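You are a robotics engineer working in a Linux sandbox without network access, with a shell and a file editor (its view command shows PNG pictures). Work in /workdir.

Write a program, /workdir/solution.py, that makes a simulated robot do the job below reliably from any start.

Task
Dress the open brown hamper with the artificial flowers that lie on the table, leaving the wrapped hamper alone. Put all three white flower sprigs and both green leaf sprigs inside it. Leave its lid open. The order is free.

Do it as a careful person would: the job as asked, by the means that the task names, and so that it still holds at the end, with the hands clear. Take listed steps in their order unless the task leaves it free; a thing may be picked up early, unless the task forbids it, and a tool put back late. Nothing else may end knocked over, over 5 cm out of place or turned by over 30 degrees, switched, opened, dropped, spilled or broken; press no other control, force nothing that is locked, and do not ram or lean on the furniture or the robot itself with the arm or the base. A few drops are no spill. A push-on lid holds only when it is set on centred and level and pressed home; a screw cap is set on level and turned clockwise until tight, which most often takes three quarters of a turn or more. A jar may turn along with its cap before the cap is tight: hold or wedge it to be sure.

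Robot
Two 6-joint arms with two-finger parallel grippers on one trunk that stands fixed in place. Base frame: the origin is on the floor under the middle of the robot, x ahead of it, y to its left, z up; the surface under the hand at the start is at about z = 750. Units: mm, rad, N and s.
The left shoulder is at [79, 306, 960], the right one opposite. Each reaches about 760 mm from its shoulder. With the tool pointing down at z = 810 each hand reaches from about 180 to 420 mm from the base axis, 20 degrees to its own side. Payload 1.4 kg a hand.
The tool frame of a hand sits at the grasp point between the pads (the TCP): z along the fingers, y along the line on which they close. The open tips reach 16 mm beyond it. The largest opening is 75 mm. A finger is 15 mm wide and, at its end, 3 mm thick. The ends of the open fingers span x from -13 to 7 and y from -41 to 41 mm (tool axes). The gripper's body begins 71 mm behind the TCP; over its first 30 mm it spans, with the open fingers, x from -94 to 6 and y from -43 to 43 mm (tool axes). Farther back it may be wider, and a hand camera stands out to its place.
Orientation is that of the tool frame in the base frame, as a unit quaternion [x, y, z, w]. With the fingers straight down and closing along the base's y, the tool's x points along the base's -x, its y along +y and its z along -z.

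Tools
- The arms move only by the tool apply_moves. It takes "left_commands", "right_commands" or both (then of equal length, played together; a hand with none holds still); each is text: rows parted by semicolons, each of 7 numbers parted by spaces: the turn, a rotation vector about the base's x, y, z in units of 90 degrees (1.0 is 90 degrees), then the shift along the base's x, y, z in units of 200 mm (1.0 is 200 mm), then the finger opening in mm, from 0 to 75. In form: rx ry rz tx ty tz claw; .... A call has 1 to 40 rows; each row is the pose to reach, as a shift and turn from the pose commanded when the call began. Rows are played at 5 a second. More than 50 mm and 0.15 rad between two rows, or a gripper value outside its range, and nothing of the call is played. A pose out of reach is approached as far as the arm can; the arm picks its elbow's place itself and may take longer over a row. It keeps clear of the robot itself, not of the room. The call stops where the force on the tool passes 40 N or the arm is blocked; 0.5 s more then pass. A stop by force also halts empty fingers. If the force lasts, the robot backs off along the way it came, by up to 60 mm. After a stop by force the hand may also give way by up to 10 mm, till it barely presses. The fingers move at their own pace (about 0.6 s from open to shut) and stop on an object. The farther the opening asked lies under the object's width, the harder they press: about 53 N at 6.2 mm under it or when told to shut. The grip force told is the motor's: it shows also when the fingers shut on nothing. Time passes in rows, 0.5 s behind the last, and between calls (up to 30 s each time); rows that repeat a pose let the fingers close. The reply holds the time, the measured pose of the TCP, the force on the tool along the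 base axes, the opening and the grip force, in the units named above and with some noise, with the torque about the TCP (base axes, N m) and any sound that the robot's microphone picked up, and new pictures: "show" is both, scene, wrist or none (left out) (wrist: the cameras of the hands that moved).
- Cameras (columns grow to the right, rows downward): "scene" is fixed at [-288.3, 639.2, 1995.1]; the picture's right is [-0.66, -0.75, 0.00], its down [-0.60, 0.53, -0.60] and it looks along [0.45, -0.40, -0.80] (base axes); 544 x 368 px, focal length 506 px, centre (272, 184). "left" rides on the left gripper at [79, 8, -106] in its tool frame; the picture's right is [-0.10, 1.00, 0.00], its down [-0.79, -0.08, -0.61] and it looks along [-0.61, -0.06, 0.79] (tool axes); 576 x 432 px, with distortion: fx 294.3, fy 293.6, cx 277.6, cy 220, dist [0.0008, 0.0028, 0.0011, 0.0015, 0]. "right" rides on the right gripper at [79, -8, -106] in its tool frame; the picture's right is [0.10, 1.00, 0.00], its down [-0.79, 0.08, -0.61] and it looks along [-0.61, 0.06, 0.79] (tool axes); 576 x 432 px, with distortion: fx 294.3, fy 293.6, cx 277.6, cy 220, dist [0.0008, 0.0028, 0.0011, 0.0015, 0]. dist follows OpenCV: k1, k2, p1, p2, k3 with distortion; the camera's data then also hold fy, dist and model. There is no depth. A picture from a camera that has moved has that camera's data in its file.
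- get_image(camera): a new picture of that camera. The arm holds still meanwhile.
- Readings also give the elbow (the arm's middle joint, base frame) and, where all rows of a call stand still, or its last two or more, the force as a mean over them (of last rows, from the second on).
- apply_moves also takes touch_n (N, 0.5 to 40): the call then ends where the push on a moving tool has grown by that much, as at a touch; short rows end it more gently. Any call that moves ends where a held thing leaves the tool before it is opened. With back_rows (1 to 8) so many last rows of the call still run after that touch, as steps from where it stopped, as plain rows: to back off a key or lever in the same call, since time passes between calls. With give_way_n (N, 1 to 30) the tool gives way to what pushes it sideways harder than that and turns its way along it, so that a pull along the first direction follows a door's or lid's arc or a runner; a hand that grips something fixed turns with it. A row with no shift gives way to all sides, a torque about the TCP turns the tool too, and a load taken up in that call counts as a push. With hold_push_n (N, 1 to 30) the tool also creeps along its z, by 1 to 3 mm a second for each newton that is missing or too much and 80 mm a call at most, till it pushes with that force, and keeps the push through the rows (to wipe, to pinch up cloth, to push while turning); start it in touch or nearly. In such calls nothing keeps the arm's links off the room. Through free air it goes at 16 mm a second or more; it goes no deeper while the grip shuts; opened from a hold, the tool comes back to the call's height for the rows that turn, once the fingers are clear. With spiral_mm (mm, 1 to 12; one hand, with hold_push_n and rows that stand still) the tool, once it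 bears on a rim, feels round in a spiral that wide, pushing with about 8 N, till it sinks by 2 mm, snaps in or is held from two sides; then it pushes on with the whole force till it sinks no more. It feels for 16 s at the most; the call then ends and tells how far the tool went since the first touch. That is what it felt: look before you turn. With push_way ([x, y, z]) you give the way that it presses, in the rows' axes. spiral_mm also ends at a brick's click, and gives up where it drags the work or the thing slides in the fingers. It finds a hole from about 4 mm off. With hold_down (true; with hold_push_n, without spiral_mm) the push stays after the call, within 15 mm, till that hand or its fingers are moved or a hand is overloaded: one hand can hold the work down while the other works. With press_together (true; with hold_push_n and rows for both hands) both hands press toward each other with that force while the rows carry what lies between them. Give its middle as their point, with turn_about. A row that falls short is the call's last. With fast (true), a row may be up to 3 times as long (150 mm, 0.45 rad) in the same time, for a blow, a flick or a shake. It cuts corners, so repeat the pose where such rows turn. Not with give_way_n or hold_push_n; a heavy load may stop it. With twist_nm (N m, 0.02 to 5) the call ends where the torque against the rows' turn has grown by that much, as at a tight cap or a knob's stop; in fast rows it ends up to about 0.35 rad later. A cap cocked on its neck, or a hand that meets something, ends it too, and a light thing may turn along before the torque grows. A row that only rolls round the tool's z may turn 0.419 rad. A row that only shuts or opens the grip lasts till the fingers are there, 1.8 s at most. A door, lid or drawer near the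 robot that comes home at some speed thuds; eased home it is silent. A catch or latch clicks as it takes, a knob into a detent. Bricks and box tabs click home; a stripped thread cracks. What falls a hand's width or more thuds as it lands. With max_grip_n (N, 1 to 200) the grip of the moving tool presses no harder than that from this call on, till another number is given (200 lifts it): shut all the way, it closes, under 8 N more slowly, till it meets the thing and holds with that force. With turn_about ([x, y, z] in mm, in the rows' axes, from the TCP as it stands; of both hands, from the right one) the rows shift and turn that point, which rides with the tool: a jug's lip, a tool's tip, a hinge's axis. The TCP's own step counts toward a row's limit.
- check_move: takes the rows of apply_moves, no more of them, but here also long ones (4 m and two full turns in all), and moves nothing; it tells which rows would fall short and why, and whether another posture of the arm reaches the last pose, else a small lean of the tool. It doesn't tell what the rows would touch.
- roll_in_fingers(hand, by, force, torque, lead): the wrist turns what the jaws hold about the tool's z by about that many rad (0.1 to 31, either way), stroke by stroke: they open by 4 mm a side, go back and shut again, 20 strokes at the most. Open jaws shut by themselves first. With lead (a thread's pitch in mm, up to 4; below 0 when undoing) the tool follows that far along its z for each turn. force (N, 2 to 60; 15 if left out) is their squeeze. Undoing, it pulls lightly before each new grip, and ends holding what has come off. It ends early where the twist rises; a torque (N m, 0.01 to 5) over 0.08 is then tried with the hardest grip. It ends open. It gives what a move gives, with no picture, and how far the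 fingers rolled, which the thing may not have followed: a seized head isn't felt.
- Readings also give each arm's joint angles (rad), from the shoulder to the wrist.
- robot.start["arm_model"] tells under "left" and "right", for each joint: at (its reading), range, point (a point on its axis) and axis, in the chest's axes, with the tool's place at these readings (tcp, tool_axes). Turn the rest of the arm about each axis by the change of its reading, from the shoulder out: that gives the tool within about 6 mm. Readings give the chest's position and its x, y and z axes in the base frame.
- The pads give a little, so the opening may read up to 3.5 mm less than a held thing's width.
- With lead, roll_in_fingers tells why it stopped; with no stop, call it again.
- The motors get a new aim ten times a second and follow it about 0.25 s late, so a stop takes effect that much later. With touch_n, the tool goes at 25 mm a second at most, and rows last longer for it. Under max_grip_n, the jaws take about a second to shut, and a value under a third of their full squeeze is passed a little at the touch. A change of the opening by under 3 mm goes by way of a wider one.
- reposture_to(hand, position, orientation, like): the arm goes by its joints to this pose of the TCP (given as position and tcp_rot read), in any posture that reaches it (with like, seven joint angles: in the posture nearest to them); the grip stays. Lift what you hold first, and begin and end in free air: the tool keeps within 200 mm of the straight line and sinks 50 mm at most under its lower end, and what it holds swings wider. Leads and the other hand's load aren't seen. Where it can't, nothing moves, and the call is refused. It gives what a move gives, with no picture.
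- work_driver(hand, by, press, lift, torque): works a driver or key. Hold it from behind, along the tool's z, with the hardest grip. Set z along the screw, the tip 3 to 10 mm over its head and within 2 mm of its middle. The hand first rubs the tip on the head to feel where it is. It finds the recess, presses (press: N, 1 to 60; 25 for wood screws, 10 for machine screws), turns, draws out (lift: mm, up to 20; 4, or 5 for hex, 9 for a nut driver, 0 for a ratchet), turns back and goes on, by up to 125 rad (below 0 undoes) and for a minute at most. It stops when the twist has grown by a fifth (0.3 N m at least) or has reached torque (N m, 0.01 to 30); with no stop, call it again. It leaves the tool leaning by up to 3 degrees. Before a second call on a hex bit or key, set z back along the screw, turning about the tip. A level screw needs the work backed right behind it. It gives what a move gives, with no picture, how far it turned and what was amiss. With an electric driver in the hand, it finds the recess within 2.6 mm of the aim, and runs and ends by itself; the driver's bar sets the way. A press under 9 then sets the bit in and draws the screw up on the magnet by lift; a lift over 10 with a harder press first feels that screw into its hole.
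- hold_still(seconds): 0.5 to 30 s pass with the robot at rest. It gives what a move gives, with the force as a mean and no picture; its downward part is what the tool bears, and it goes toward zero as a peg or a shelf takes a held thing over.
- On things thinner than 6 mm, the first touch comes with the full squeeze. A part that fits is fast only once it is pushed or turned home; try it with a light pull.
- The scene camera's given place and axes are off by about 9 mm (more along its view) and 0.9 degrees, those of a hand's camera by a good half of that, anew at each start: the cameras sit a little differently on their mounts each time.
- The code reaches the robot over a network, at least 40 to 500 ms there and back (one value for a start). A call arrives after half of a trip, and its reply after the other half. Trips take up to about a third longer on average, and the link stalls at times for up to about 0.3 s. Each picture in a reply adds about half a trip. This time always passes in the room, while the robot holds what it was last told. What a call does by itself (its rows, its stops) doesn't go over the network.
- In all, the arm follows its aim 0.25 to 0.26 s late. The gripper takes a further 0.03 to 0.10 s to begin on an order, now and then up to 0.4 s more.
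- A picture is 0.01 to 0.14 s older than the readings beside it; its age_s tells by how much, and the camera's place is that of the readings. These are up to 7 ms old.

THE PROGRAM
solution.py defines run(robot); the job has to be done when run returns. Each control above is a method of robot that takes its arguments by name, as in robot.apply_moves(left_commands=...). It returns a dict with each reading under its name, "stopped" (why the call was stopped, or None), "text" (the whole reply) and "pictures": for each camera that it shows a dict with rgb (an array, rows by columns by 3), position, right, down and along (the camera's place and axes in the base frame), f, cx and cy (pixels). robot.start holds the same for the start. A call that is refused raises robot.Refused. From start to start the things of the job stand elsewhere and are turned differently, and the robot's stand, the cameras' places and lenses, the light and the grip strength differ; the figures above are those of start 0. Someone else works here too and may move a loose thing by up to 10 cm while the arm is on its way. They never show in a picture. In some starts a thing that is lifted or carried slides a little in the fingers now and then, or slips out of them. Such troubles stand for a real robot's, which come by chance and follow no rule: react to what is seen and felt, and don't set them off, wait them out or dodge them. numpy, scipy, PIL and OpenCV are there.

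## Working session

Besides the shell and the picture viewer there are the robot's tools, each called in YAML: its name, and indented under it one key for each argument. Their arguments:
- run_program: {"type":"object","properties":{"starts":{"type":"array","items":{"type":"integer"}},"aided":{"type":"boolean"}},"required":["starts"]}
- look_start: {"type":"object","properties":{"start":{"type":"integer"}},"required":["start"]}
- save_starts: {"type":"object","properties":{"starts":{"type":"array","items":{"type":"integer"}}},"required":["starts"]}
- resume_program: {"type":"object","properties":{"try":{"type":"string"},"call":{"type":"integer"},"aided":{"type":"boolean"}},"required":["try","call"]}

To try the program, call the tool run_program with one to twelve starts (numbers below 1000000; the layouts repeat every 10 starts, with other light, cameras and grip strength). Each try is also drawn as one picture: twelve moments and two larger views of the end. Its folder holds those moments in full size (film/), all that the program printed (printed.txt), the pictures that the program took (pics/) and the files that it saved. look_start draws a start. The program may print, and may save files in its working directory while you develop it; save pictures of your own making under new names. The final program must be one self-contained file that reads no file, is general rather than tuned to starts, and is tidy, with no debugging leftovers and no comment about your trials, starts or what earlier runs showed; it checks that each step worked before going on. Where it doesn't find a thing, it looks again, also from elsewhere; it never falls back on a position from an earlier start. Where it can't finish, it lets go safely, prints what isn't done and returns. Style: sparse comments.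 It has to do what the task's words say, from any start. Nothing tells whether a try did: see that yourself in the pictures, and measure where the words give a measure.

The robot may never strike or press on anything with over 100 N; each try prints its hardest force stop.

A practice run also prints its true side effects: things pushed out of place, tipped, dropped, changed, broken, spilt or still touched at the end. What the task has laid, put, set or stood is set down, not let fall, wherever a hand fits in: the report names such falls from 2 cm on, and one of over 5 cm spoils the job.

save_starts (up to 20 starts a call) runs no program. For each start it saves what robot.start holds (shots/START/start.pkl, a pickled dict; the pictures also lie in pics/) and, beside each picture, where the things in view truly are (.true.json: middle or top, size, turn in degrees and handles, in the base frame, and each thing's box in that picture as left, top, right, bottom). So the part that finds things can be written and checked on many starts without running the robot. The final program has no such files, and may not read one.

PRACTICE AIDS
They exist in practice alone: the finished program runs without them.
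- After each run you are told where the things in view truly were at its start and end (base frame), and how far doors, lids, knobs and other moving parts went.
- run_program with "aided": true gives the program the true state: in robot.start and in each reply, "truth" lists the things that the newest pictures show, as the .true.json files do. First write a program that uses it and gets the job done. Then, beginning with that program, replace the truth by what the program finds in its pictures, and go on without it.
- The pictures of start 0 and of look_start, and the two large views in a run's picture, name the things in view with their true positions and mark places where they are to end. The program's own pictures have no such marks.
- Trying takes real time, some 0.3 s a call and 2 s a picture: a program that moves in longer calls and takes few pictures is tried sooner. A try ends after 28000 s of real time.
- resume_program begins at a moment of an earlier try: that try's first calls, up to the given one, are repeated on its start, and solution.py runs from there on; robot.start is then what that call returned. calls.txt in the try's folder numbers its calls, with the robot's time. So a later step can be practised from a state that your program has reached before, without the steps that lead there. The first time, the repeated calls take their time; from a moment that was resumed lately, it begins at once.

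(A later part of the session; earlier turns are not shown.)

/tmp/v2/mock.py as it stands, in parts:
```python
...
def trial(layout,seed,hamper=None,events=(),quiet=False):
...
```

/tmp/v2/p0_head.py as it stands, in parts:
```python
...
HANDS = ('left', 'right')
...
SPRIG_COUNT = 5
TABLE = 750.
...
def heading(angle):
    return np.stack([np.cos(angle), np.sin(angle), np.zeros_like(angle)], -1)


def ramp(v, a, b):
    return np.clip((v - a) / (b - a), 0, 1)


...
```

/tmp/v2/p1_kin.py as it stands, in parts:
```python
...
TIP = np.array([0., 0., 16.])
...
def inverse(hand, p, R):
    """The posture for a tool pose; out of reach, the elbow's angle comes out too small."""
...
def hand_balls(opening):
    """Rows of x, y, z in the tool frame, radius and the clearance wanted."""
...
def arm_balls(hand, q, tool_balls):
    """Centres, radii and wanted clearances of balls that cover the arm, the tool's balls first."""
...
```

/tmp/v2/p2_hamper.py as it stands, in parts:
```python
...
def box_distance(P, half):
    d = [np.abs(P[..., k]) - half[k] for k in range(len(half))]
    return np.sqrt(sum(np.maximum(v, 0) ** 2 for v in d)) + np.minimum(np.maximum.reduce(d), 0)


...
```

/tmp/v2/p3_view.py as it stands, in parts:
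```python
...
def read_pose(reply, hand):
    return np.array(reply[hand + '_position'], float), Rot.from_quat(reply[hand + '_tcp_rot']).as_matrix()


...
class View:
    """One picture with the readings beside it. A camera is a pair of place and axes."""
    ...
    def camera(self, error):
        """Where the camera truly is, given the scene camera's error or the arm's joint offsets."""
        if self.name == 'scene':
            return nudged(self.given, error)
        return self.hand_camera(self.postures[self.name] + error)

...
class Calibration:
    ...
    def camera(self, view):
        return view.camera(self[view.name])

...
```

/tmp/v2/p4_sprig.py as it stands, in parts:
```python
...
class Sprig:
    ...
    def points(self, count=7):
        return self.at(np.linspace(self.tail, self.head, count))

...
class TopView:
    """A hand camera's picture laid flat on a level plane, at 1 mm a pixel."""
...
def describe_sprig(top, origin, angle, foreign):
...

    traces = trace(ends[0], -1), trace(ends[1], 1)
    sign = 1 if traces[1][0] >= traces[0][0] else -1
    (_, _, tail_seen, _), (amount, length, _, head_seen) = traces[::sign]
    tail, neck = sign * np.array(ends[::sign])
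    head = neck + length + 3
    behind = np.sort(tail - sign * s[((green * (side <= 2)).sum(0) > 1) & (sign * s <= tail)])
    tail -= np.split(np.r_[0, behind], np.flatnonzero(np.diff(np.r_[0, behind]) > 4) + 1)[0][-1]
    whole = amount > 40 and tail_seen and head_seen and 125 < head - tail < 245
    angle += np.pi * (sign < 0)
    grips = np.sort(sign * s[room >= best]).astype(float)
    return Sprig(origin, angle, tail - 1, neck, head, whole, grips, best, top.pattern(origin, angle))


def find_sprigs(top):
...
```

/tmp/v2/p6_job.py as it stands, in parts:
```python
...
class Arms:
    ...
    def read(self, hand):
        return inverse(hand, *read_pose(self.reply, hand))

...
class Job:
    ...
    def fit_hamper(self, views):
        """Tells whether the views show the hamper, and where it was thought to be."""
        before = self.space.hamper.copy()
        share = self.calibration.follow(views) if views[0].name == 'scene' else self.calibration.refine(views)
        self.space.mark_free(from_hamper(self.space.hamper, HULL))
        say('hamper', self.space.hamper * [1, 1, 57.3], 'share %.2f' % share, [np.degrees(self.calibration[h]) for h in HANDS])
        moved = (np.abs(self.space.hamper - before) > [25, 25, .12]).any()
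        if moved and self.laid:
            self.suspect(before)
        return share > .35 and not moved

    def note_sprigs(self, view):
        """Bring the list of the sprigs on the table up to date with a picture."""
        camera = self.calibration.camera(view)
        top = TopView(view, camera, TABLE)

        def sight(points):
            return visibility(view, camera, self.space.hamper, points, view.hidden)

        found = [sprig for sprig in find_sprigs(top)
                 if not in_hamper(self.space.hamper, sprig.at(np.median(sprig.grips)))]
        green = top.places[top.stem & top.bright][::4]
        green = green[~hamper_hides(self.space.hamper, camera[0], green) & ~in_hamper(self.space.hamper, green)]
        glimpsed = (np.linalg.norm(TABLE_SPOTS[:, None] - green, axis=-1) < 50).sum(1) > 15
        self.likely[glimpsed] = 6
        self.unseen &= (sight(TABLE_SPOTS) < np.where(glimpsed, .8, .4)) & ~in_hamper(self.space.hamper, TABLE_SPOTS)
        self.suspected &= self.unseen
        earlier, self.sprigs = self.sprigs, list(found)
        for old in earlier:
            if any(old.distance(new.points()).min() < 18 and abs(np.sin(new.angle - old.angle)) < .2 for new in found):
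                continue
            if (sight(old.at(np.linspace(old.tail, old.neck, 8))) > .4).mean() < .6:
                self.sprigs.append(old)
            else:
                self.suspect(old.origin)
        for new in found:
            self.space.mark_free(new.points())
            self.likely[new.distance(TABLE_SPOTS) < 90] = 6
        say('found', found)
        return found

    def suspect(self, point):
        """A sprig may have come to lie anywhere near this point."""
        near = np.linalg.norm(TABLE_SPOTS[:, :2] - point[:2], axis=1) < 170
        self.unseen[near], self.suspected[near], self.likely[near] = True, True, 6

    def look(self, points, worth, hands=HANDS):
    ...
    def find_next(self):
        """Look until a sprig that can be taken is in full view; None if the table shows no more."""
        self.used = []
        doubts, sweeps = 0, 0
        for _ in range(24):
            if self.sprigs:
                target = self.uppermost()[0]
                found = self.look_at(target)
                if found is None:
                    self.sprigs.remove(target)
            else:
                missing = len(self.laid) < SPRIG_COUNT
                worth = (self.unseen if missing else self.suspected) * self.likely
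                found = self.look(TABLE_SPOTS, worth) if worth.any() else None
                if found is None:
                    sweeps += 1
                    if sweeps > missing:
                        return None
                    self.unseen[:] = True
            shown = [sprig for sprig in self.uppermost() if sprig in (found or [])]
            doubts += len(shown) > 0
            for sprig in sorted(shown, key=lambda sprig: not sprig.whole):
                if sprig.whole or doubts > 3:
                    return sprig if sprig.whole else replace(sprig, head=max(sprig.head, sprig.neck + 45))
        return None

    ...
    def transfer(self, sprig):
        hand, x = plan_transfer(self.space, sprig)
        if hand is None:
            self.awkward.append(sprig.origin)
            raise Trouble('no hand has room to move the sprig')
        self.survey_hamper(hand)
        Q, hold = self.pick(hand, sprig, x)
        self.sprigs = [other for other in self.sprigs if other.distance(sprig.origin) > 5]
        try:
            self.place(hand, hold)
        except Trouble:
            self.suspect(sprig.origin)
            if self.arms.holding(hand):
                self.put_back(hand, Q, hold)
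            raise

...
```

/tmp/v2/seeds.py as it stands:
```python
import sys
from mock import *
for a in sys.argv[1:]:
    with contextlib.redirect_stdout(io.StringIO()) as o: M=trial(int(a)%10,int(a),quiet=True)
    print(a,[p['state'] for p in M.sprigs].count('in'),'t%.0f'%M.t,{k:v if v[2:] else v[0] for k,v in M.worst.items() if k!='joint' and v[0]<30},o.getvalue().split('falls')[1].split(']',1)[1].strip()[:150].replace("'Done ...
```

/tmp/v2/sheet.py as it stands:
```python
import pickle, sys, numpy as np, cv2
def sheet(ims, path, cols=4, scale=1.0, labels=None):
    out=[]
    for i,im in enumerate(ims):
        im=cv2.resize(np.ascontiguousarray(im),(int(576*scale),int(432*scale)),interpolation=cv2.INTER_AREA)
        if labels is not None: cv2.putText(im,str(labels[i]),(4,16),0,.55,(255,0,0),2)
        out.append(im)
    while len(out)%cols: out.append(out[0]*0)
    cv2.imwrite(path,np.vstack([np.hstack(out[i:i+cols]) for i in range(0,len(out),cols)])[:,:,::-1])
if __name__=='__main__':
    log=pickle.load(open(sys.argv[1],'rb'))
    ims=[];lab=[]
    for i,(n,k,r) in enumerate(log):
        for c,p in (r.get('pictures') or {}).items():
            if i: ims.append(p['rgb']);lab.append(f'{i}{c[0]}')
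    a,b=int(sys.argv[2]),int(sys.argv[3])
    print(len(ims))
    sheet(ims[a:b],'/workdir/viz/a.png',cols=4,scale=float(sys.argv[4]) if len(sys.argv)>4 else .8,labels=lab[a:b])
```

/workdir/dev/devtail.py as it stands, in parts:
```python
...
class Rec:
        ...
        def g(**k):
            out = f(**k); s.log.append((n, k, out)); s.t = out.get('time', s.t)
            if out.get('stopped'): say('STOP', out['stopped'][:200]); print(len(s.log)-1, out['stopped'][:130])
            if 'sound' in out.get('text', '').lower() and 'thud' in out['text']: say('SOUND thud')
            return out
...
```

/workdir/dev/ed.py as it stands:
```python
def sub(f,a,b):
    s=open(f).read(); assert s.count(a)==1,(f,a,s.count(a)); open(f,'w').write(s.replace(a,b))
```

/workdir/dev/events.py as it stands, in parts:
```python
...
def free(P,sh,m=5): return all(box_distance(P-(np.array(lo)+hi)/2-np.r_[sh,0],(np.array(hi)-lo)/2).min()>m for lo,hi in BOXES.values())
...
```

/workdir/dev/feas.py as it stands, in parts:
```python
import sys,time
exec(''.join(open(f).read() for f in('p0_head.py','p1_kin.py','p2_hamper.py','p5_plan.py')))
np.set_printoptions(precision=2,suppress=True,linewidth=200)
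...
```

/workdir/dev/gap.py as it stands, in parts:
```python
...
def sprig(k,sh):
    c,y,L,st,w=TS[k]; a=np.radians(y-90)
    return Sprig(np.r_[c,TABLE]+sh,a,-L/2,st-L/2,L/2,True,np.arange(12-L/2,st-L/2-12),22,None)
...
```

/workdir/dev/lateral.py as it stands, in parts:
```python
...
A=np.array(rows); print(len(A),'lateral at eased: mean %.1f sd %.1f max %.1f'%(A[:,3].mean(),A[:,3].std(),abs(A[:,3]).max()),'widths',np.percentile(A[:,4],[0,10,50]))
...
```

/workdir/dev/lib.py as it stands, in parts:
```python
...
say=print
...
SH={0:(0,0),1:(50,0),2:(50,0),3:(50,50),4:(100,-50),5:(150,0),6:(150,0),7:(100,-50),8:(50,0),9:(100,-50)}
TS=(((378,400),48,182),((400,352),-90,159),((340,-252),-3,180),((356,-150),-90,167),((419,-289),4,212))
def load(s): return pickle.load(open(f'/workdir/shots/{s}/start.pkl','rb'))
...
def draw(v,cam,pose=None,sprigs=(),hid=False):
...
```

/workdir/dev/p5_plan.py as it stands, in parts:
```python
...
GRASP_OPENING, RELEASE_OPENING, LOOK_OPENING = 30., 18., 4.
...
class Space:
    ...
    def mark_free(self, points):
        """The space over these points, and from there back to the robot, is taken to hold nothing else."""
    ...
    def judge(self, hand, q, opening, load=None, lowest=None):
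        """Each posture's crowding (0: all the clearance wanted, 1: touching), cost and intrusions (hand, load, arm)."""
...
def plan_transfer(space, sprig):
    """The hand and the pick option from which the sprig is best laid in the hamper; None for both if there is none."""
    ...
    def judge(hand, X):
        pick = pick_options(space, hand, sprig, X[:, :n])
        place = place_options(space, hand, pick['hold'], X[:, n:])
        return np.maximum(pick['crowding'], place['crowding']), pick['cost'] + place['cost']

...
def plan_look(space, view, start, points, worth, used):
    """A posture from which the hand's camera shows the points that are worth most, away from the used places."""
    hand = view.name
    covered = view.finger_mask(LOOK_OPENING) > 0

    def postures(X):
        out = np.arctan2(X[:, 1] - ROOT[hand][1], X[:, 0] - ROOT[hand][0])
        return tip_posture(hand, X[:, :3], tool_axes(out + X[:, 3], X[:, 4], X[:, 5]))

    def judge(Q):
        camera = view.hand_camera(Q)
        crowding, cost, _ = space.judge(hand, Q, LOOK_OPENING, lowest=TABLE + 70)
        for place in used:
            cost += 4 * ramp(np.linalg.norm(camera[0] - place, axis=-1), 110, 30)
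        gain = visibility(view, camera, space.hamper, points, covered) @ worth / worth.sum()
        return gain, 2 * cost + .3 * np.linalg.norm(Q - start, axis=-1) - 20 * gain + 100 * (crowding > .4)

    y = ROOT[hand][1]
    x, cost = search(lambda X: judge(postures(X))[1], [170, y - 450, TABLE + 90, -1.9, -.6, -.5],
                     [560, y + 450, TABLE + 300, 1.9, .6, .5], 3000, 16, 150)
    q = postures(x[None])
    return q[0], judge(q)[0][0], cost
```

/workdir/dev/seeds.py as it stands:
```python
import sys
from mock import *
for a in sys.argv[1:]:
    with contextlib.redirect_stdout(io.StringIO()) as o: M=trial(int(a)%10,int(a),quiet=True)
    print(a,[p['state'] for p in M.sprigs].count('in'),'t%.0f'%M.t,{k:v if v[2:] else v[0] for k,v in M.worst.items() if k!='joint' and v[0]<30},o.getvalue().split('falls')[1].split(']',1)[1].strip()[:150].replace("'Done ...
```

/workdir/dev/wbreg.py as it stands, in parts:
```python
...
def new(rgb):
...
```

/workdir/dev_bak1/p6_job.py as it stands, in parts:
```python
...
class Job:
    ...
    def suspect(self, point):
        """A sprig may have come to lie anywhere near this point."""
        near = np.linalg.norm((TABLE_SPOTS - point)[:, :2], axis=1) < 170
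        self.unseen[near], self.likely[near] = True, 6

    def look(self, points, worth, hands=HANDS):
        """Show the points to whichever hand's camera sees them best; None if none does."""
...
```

```bash
cd /workdir/dev; python3 lateral.py 30 30 x; grep -h '"tea tin"' -A12 ../shots/0/pics/*right.true.json ../shots/0/*right.true.json 2>/dev/null | tr -d ' \n' | cut -c1-200; echo; cat > boxes.py <<'E'
from lib import *
import re,os
BOXES=dict(organiser=((525,270,750),(720,440,1050)),wrapped=((520,-330,750),(720,-80,930)),tin=((455,-510,750),(535,-430,865)),jar=((460,-590,750),(530,-520,855)))
for d in sys.argv[1:]:
    L=pickle.load(open(d+'/log.pkl','rb')); T=open(d+'/say.txt').read().splitlines(); S=[l for l in T if '] hamper [' in l]; sh=np.r_[SH[int(d.split('start')[1])%10],0]
    v=np.array([float(x) for x in re.findall(r'-?\d+\.?\d*',S[-1].split('hamper')[1])]); c=dict(left=np.radians(v[4:10]),right=np.radians(v[10:16]))
    aim={h:read_pose(L[0][2],h) for h in HANDS}; out=[]
    for i,(n,k,r) in enumerate(L):
        for h in HANDS:
            t=k.get(h+'_commands')
            if not t: continue
            R=np.array([[float(v) for v in x.split()] for x in t.split(';')]); p=aim[h][0]+R[:,3:6]*200; A=Rot.from_rotvec(R[:,:3]*np.pi/2).as_matrix()@aim[h][1]
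            aim[h]=read_pose(r,h) if r['stopped'] else (p[-1],A[-1])
            C,rad,_=arm_balls(h,inverse(h,p,A)+c[h],hand_balls(R[-1,6]))
            for name,(lo,hi) in BOXES.items():
                lo,hi=np.array(lo)+sh,np.array(hi)+sh; g=box_distance(C-(lo+hi)/2,(hi-lo)/2)-rad; j,b=np.unravel_index(g.argmin(),g.shape)
                if g.min()<float(os.environ.get('LIM',20)): out.append(f'{name} {i}{h[0]}:{g.min():.0f}(row {j}/{len(R)} b{b} {C[j,b].round().astype(int)} o{R[-1,6]:.0f})')
    print(d[-14:],' '.join(out))
E
LIM=35 python3 boxes.py ../runs/030_start30451
```

```text
15 lateral at eased: mean 2.3 sd 2.3 max 6.7 widths [2.3 2.3 2.6]
side along reach 8 low 2.6 eased 3.6 sd 2.1
side against reach 1 low -9.1 eased -1.5 sd 0.0
across 6 low -3.5 eased 1.1 sd 1.1
[[ 13.5   1.   -5.6   1.8   2.7]
 [ 18.5   0.5  -6.6   2.4   2.7]
 [ 14.1   0.9   0.    2.3   2.7]
 [ 16.9  -0.  -15.2   1.1   2.6]
 [ 18.    1.   -4.8   6.7   2.6]
 [ 11.2  -0.2  -9.7   0.9   2.3]
 [ 16.2   1.    7.4   1.2   2.8]]
{"time_s":0.0,"things":[{"name":"whiteflowersprig","centre":[378.0,400.0,757.0],"size":[46.0,32.0,182.0],"yaw":48.0,"tilt":87,"foot_top_z":[730.0,785.0]},{"name":"brownhamper","centre":[304.0,102.0,81

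030_start30451 tin 88r:21(row 20/22 b0 [ 556 -475  893] o4) tin 89r:21(row 0/19 b0 [ 552 -476  893] o4) tin 91r:34(row 11/16 b3 [ 489 -416  907] o4) tin 92r:1(row 7/16 b0 [ 498 -464  869] o4)
```

```bash
cd /workdir/dev; grep "found\|look\|transfer" ../runs/030_start30451/say.txt | cut -c1-230; cat > lookstat.py <<'E'
from lib import *
import re
Z=[]
for d in sorted(glob.glob('/workdir/runs/0*_start*')):
    if int(d.split('/')[-1][:3]) not in(12,13,14,26,28,30): continue
    L=pickle.load(open(d+'/log.pkl','rb'))
    for n,k,r in L[1:]:
        for h in HANDS:
            t=k.get(h+'_commands')
            if t and float(t.split()[-1])==4 and k.get('show')=='both': p,R=read_pose(r,h); Z.append((p+R@TIP)[2]-TABLE)
print(len(Z),np.percentile(Z,[0,10,25,50,75,100]))
E
python3 lookstat.py; LIM=12 python3 boxes.py ../runs/01[234]_* ../runs/026* ../runs/030* | grep ":" | cut -c1-260
```

```text
[0 t0] found [<[421. 399.] a315 L182 st85 r22>, <[440. 346.] a2 L90 st60 r22>]
[0 t0] found [<[ 489. -281.] a274 L216 st158 r22 W>, <[ 407. -241.] a269 L179 st136 r22 W>, <[ 406. -140.] a180 L208 st128 r22>]
[0 t0] look left gain 0.82 cost -16.0
[2 t16] found [<[448. 353.] a180 L156 st126 r22 W>]
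[2 t16] look right gain 0.83 cost -15.8
[5 t35] found []
[5 t35] look right gain 0.90 cost -16.3
[6 t42] found [<[ 446. -251.] a272 L148 st137 r22>, <[ 370. -246.] a268 L179 st135 r22 W>, <[ 387. -147.] a180 L164 st122 r22 W>]
[6 t42] transfer right <[ 387. -147.] a180 L164 st122 r22 W> [95.2  1.2  6.4  1.8  1.3] cost 0.4 False 0
[20 t86] look left gain 0.97 cost -18.7
[24 t106] found [<[431. 403.] a318 L183 st127 r22 W>, <[450. 352.] a181 L158 st124 r22 W>]
[24 t106] transfer left <[431. 403.] a318 L183 st127 r22 W> [26.1  0.9 -3.9  2.5  8.3] cost 5.7 False 1
[36 t144] look left gain 0.99 cost -19.4
[37 t148] found [<[454. 353.] a179 L156 st125 r22 W>]
[37 t148] transfer left <[454. 353.] a179 L156 st125 r22 W> [ 65.4   2.   13.  -11.7   3.1] cost 7.0 False 1
[51 t192] look right gain 0.99 cost -19.2
[55 t209] found [<[ 448. -281.] a273 L210 st153 r22 W>, <[ 369. -243.] a268 L174 st133 r22 W>]
[55 t209] transfer right <[ 369. -243.] a268 L174 st133 r22 W> [59.6  0.2 -1.3 -0.2  0.6] cost 0.3 False 0
[69 t253] look right gain 0.96 cost -18.5
[71 t261] found [<[ 478. -284.] a275 L215 st156 r22 W>]
[71 t261] transfer right <[ 478. -284.] a275 L215 st156 r22 W> [70.5  0.2  1.7 13.8  0.5] cost 3.6 False 0
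[84 t302] look right gain 0.75 cost -14.5
[86 t311] found [<[ 718. -460.] a319 L67 st40 r9>]
[86 t311] look right gain 0.85 cost -13.6
[88 t323] found []
[88 t323] look right gain 0.87 cost -14.2
[90 t341] found []
[90 t341] look right gain 0.69 cost -10.6
[92 t350] found []
185 [ 92.6 137.2 143.9 160.  206.3 307. ]
030_start30013 wrapped 100r:6(row 25/27 b0 [ 560 -287  905] o4) wrapped 101r:12(row 0/15 b0 [ 556 -292  903] o18)
030_start30451 tin 92r:1(row 7/16 b0 [ 498 -464  869] o4)
```

```bash
cd /workdir/dev; cat > falses.py <<'E'
from lib import *
import re
real=[]
for d in sorted(glob.glob('/workdir/runs/0*_start*')):
    n=int(d.split('/')[-1][:3]); s=int(d.split('start')[1])
    if n<7 or n in(15,16,17,18,22,23): continue
    try: S=open(d+'/say.txt').read().splitlines()
    except Exception: continue
    for l in S:
        if '] found' not in l: continue
        for m in re.finditer(r'<\[\s*(\S+)\s+(\S+)\] a(\d+) L(\d+) st(\d+) r(\d+)( W)?>',l):
            p=np.array([float(m[1]),float(m[2]),0]); e=[]
            for c,y,L in TS:
                a=np.radians(y-90); dd=p-np.r_[np.add(c,SH[s%10]),0]; e.append(np.hypot(dd@heading(a+np.pi/2),max(abs(dd@heading(a))-L/2,0))+100*(abs(np.sin(np.radians(int(m[3]))-a))>.3))
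            if min(e)>45: print(d[14:],l.split(']')[0],m[0])
            else: real.append((int(m[4]),int(m[5]),bool(m[7])))
R=np.array(real); print(len(R),'non-whole',(R[:,2]==0).sum(),np.percentile(R[R[:,2]==0,0],[0,10,25,50]))
E
python3 falses.py; python3 - <<'E'
from lib import *
L=pickle.load(open('/workdir/runs/030_start30451/log.pkl','rb')); v=View(L[86][2],'right'); cam=v.camera(np.zeros(6))
cv2.imwrite('/workdir/viz/a.png',cv2.resize(draw(v,cam,None,find_sprigs(TopView(v,cam,TABLE))),None,fx=1.3,fy=1.3)[...,::-1])
E
```

```text
030_start30013 [42 t160 <[ 779. -420.] a320 L99 st47 r11>
030_start30451 [86 t311 <[ 718. -460.] a319 L67 st40 r9>
491 non-whole 148 [ 46.  83.  96. 138.]
```

View /workdir/viz/a.png

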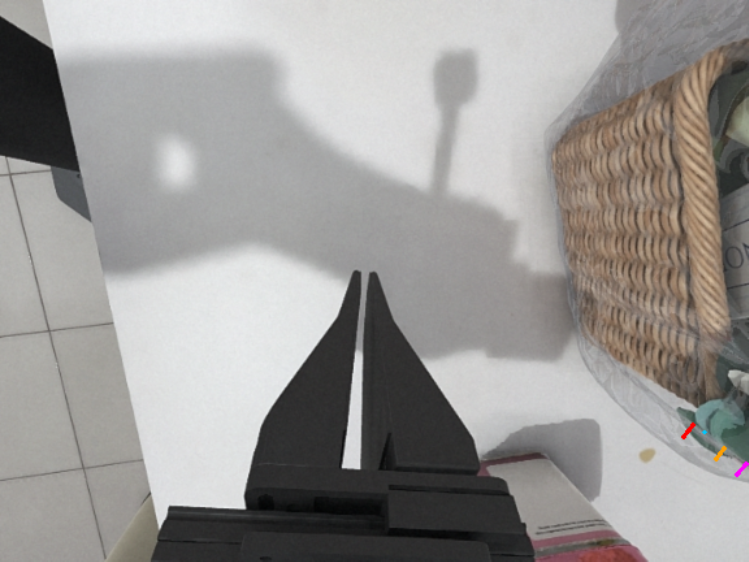

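```bash
cd /workdir/dev; export OMP_NUM_THREADS=1; python3 - <<'E'
from ed import sub
sub('p4_sprig.py','''    whole = amount > 40''','''    if best < 16 and neck - tail < 70:
        return None
    whole = amount > 40''')
sub('p6_job.py','''            self.space.mark_free(new.points())
            self.likely[new''','''            if new.whole:
                self.space.mark_free(new.points())
            self.likely[new''')
sub('p6_job.py','''        hand, x = plan_transfer(self.space, sprig)
''','''        self.space.mark_free(sprig.points())
        hand, x = plan_transfer(self.space, sprig)
''')
sub('p6_job.py','''        self.unseen[near], self.suspected[near], self.likely[near] = True, True, 6
''','''        self.unseen[near], self.likely[near] = True, 6
        return near
''')
sub('p6_job.py',"            self.suspect(before)\n","            self.suspected |= self.suspect(before)  # what lay in it may have stayed behind\n")
sub('p6_job.py','''            if self.sprigs:
                target''','''            missing = len(self.laid) < SPRIG_COUNT
            self.sprigs = [sprig for sprig in self.sprigs if missing or sprig.whole]
            if self.sprigs:
                target''')
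sub('p6_job.py','''                missing = len(self.laid) < SPRIG_COUNT
                worth''','''                worth''')
sub('p5_plan.py','''        crowding, cost, _ = space.judge(hand, Q, LOOK_OPENING, lowest=TABLE + 70)
''','''        crowding, cost, depths = space.judge(hand, Q, LOOK_OPENING, lowest=TABLE + 70)
        cost += 5 * ramp(depths.max(0), 10, 70)
''')
sub('p5_plan.py',"[170, y - 450, TABLE + 90,","[170, y - 450, TABLE + 130,")
E
sed -i "s/if k!='joint' and v\[0\]<30/if k!='joint' and v[0]<25/" seeds.py; python3 seeds.py 20 21 22 43 44 25 26 57 28 29; python3 events.py 78 9 | sed -E "s/'(jar|tin|arms|self|wrapped|organiser|wall|lid)': \([0-9]+, [0-9]+\),? ?//g" | cut -c1-380
```

```text
20 5 t302 {'wall': 13, 'organiser': 22} ['Step given up: the fingers missed the stem', ]
21 5 t312 {'wall': 11, 'lid': (12, 88, 'l15', 'pick', '[431 340 880]')} ['Step given up: the fingers missed the stem', ]
22 5 t313 {'wall': 15, 'lid': 23} ['Step given up: the fingers missed the stem', 'Step given up: the fingers missed the stem', ]
43 5 t323 {'self': 16, 'wall': 11, 'lid': (20, 31, 'r26', 'pick', '[ 458 -136  942]')} []
44 5 t261 {'wall': 11, 'organiser': (10, 73, 'l26', 'pick', '[576 301 931]')} []
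25 5 t287 {'wall': 13} []
26 5 t269 {'wall': 11} []
57 5 t305 {'wall': 8, 'lid': (16, 79, 'l31', 'pick', '[ 436  347 1071]'), 'tin': 24} []
28 5 t284 {'wall': 13, 'lid': (15, 47, 'l16', 'pick', '[467 338 910]')} []
29 5 t258 {'wall': 15} []
Still running in the background as job /tmp/bash_jobs.1000/f6bf722ab7eb (pid 9024).
```

```bash
tail -9 /tmp/bash_jobs.1000/f6bf722ab7eb/stdout; cd /workdir/dev; export OMP_NUM_THREADS=1; python3 -c "
from mock import *
trial(2,22)" | grep "transfer\|low\|eased\|grip" | cut -c1-130
```

```text
0 sprig 2 [-84. -44.] 0.24 60 RESULT 7 372 None 5 t313 calls 96 pics 56 cpu 52 {'joint': 9, 'lid': (16, 84, 'l31', 'pick', '[ 437  347 1066]'), } falls [7, 12, 6, 6, 4] ['Step given up: the sprig is not where it was', 'Done: the sprigs are in the hamper']
1 hamper [ 76. -26.] -0.18 1 4 RESULT 4 713 None 3 t206 calls 65 pics 57 cpu 137 {'joint': 9, } falls [5, 12, 12] ['Step given up: no hand has room to move the sprig', 'Step given up: no hand has room to move the sprig', 'Step given up: no hand has room to move the sprig', 'Step given up: no hand has room to move the sprig', 'Step given up: no hand has room to move the sprig', 
2 slip 3 20 RESULT 1 113 None 5 t324 calls 100 pics 54 cpu 56 {'joint': 9, 'lid': (16, 92, 'l15', 'pick', '[442 347 899]'), } falls [10, 13, 6, 27, 4, 3] ['Step given up: the sprig slipped out of the fingers', 'Done: the sprigs are in the hamper']
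3 sprig 2 [-85. -45.] -0.15 300 RESULT 1 500 None 5 t290 calls 88 pics 47 cpu 53 {'joint': 9, 'lid': (11, 45, 'l15', 'pick', '[432 336 867]'), } falls [6, 12, 6, 5, 3] ['Done: the sprigs are in the hamper']
4 hamper [47. 76.] 0.07 0 4 RESULT 0 540 None 5 t281 calls 88 pics 51 cpu 48 {'joint': 9, 'lid': (5, 77, 'l16', 'pick', '[403 356 874]'), } falls [7, 6, 8, 6, 10] ['Step given up: the right camera could not make out the hamper', 'Done: the sprigs are in the hamper']
5 slip 2 200 RESULT 3 873 None 5 t336 calls 102 pics 54 cpu 58 {'joint': 9, 'lid': (16, 97, 'r33', 'place', '[ 286  -24 1093]'), } falls [10, 12, 208, 7, 8, 13] ['Step given up: the sprig slipped out of the fingers', 'Done: the sprigs are in the hamper']
6 sprig 4 [ 63. -13.] -0.13 200 RESULT 8 444 None 5 t281 calls 86 pics 49 cpu 45 {'joint': 9, 'lid': (15, 74, 'l17', 'pick', '[420 326 890]'), 'wrapped': (-10, 45, 'r26', 'pick', '[ 544 -330  943]'), } falls [7, 4, 7, 7, 8] ['Done: the sprigs are in the hamper']
7 hamper [67. -6.] -0.17 0 1 RESULT 7 17 None 5 t284 calls 89 pics 49 cpu 51 {'joint': 9, 'lid': (11, 49, 'l17', 'place/hover/travel', '[ 534  320 1057]'), } falls [7, 10, 6, 5, 6] ['Step given up: the left camera could not make out the hamper', 'Done: the sprigs are in the hamper']
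8 slip 0 200 RESULT 9 841 None 5 t285 calls 93 pics 54 cpu 50 {'joint': 9, } falls [201, 5, 4, 3, 5, 6] ['Step given up: the sprig slipped out of the fingers', 'Done: the sprigs are in the hamper']
[8 t36] transfer right <[ 403. -148.] a180 L175 st132 r22 W> [86.6  2.  19.7  4.6  6.2] cost 2.4 False 0
[10 t44] low [-6.1 -5.6 24.1] offset -0.5
[12 t47] eased [ 8.9  3.3 -1.9] [0. 0. 0.]
[13 t49] grip 2.7 [12.4  4.7 -1.9]
[25 t93] transfer left <[424. 400.] a317 L188 st134 r22 W> [60.7  0.1  0.9 10.1  1.5] cost 1.9 False 0
[27 t100] low [-3.4 -3.1 31. ] offset 0.5
[29 t103] eased [ 3.2  1.2 -0.2] [0. 0. 0.]
[30 t105] grip 2.7 [ 3.3  1.2 -0.2]
[38 t128] transfer left <[445. 352.] a182 L165 st101 r22 W> [94.1  1.3 17.7 -0.5  0.4] cost 2.2 False 0
[40 t135] low [ 4.2  1.9 32.2] offset 0.5
[42 t139] eased [ 1.2 -0.1 -2.2] [0. 0. 0.]
[43 t141] grip 2.7 [ 1.2 -0.1 -2.2]
[54 t176] transfer right <[ 389. -253.] a267 L187 st144 r22 W> [77.2  0.   9.2  1.9  0.9] cost 1.9 False 0
[56 t182] low [-1.8  4.7 29.2] offset -0.5
[58 t186] eased [ 1.3  1.8 -1. ] [0. 0. 0.]
[59 t188] grip 2.7 [ 1.3  1.8 -1. ]
[69 t222] transfer right <[ 467. -288.] a274 L217 st163 r22 W> [ 59.2   1.7  14.5 -16.3   1.5] cost 5.7 False 1
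[71 t228] low [-11.9  -3.7  26.3] offset -0.5
[73 t232] eased [10.5 -2.2 -1.7] [0. 0. 0.]
[74 t233] grip 0.0 [15.3 -1.9 -1.7]
[78 t247] transfer right <[ 468. -290.] a274 L221 st162 r22 W> [80.5  0.2  8.6 11.4  2.1] cost 6.1 False 1
[80 t252] low [-8.3  3.3 28.5] offset -0.5
[82 t256] eased [ 9.8  1.1 -1. ] [0. 0. 0.]
[83 t257] grip 0.0 [14.4  0.8 -1. ]
[86 t266] transfer right <[ 468. -289.] a274 L220 st163 r22 W> [58.8  0.6 -6.7 12.5  3.2] cost 6.5 False 1
[88 t271] low [-8.2  1.  31.1] offset -0.5
[90 t275] eased [ 8.5 -1.2 -0.7] [0. 0. 0.]
[91 t276] grip 2.7 [12.2 -1.7 -0.7]
```

```bash
cd /workdir/dev; ls; wc -l p*.py
```

```text
batch.py
boxes.py
build.py
cam.py
casts.py
casts2.py
caut.py
clear.py
devtail.py
dump.py
ed.py
ends.py
events.py
ex1.py
ex2.py
exbase.py
falses.py
feas.py
feas2.py
final_v3.txt
fit0.py
fit1.py
gap.py
ham0.py
inject.py
inject2.py
innov.py
kin.py
lags.py
lastpics.py
lateral.py
lib.py
lidtrace.py
lint.py
locreg.py
lookstat.py
mock.py
near.py
near2.py
p0_head.py
p1_kin.py
p2_hamper.py
p3_view.py
p4_sprig.py
p5_plan.py
p6_job.py
picks.py
post.py
pv.py
rec.py
rolls.py
scan.py
see0.py
seeds.py
sheet.py
show.py
show.sh
spr0.py
stop40.py
t1.py
t10.py
t11.py
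t12.py
t13.py
t14.py
t2.py
t3.py
t4.py
t5.py
t6.py
t7.py
t8.py
t9.py
wbreg.py
   45 p0_head.py
  105 p1_kin.py
   68 p2_hamper.py
  262 p3_view.py
  191 p4_sprig.py
  262 p5_plan.py
  505 p6_job.py
   17 picks.py
   14 post.py
    9 pv.py
 1478 total
```

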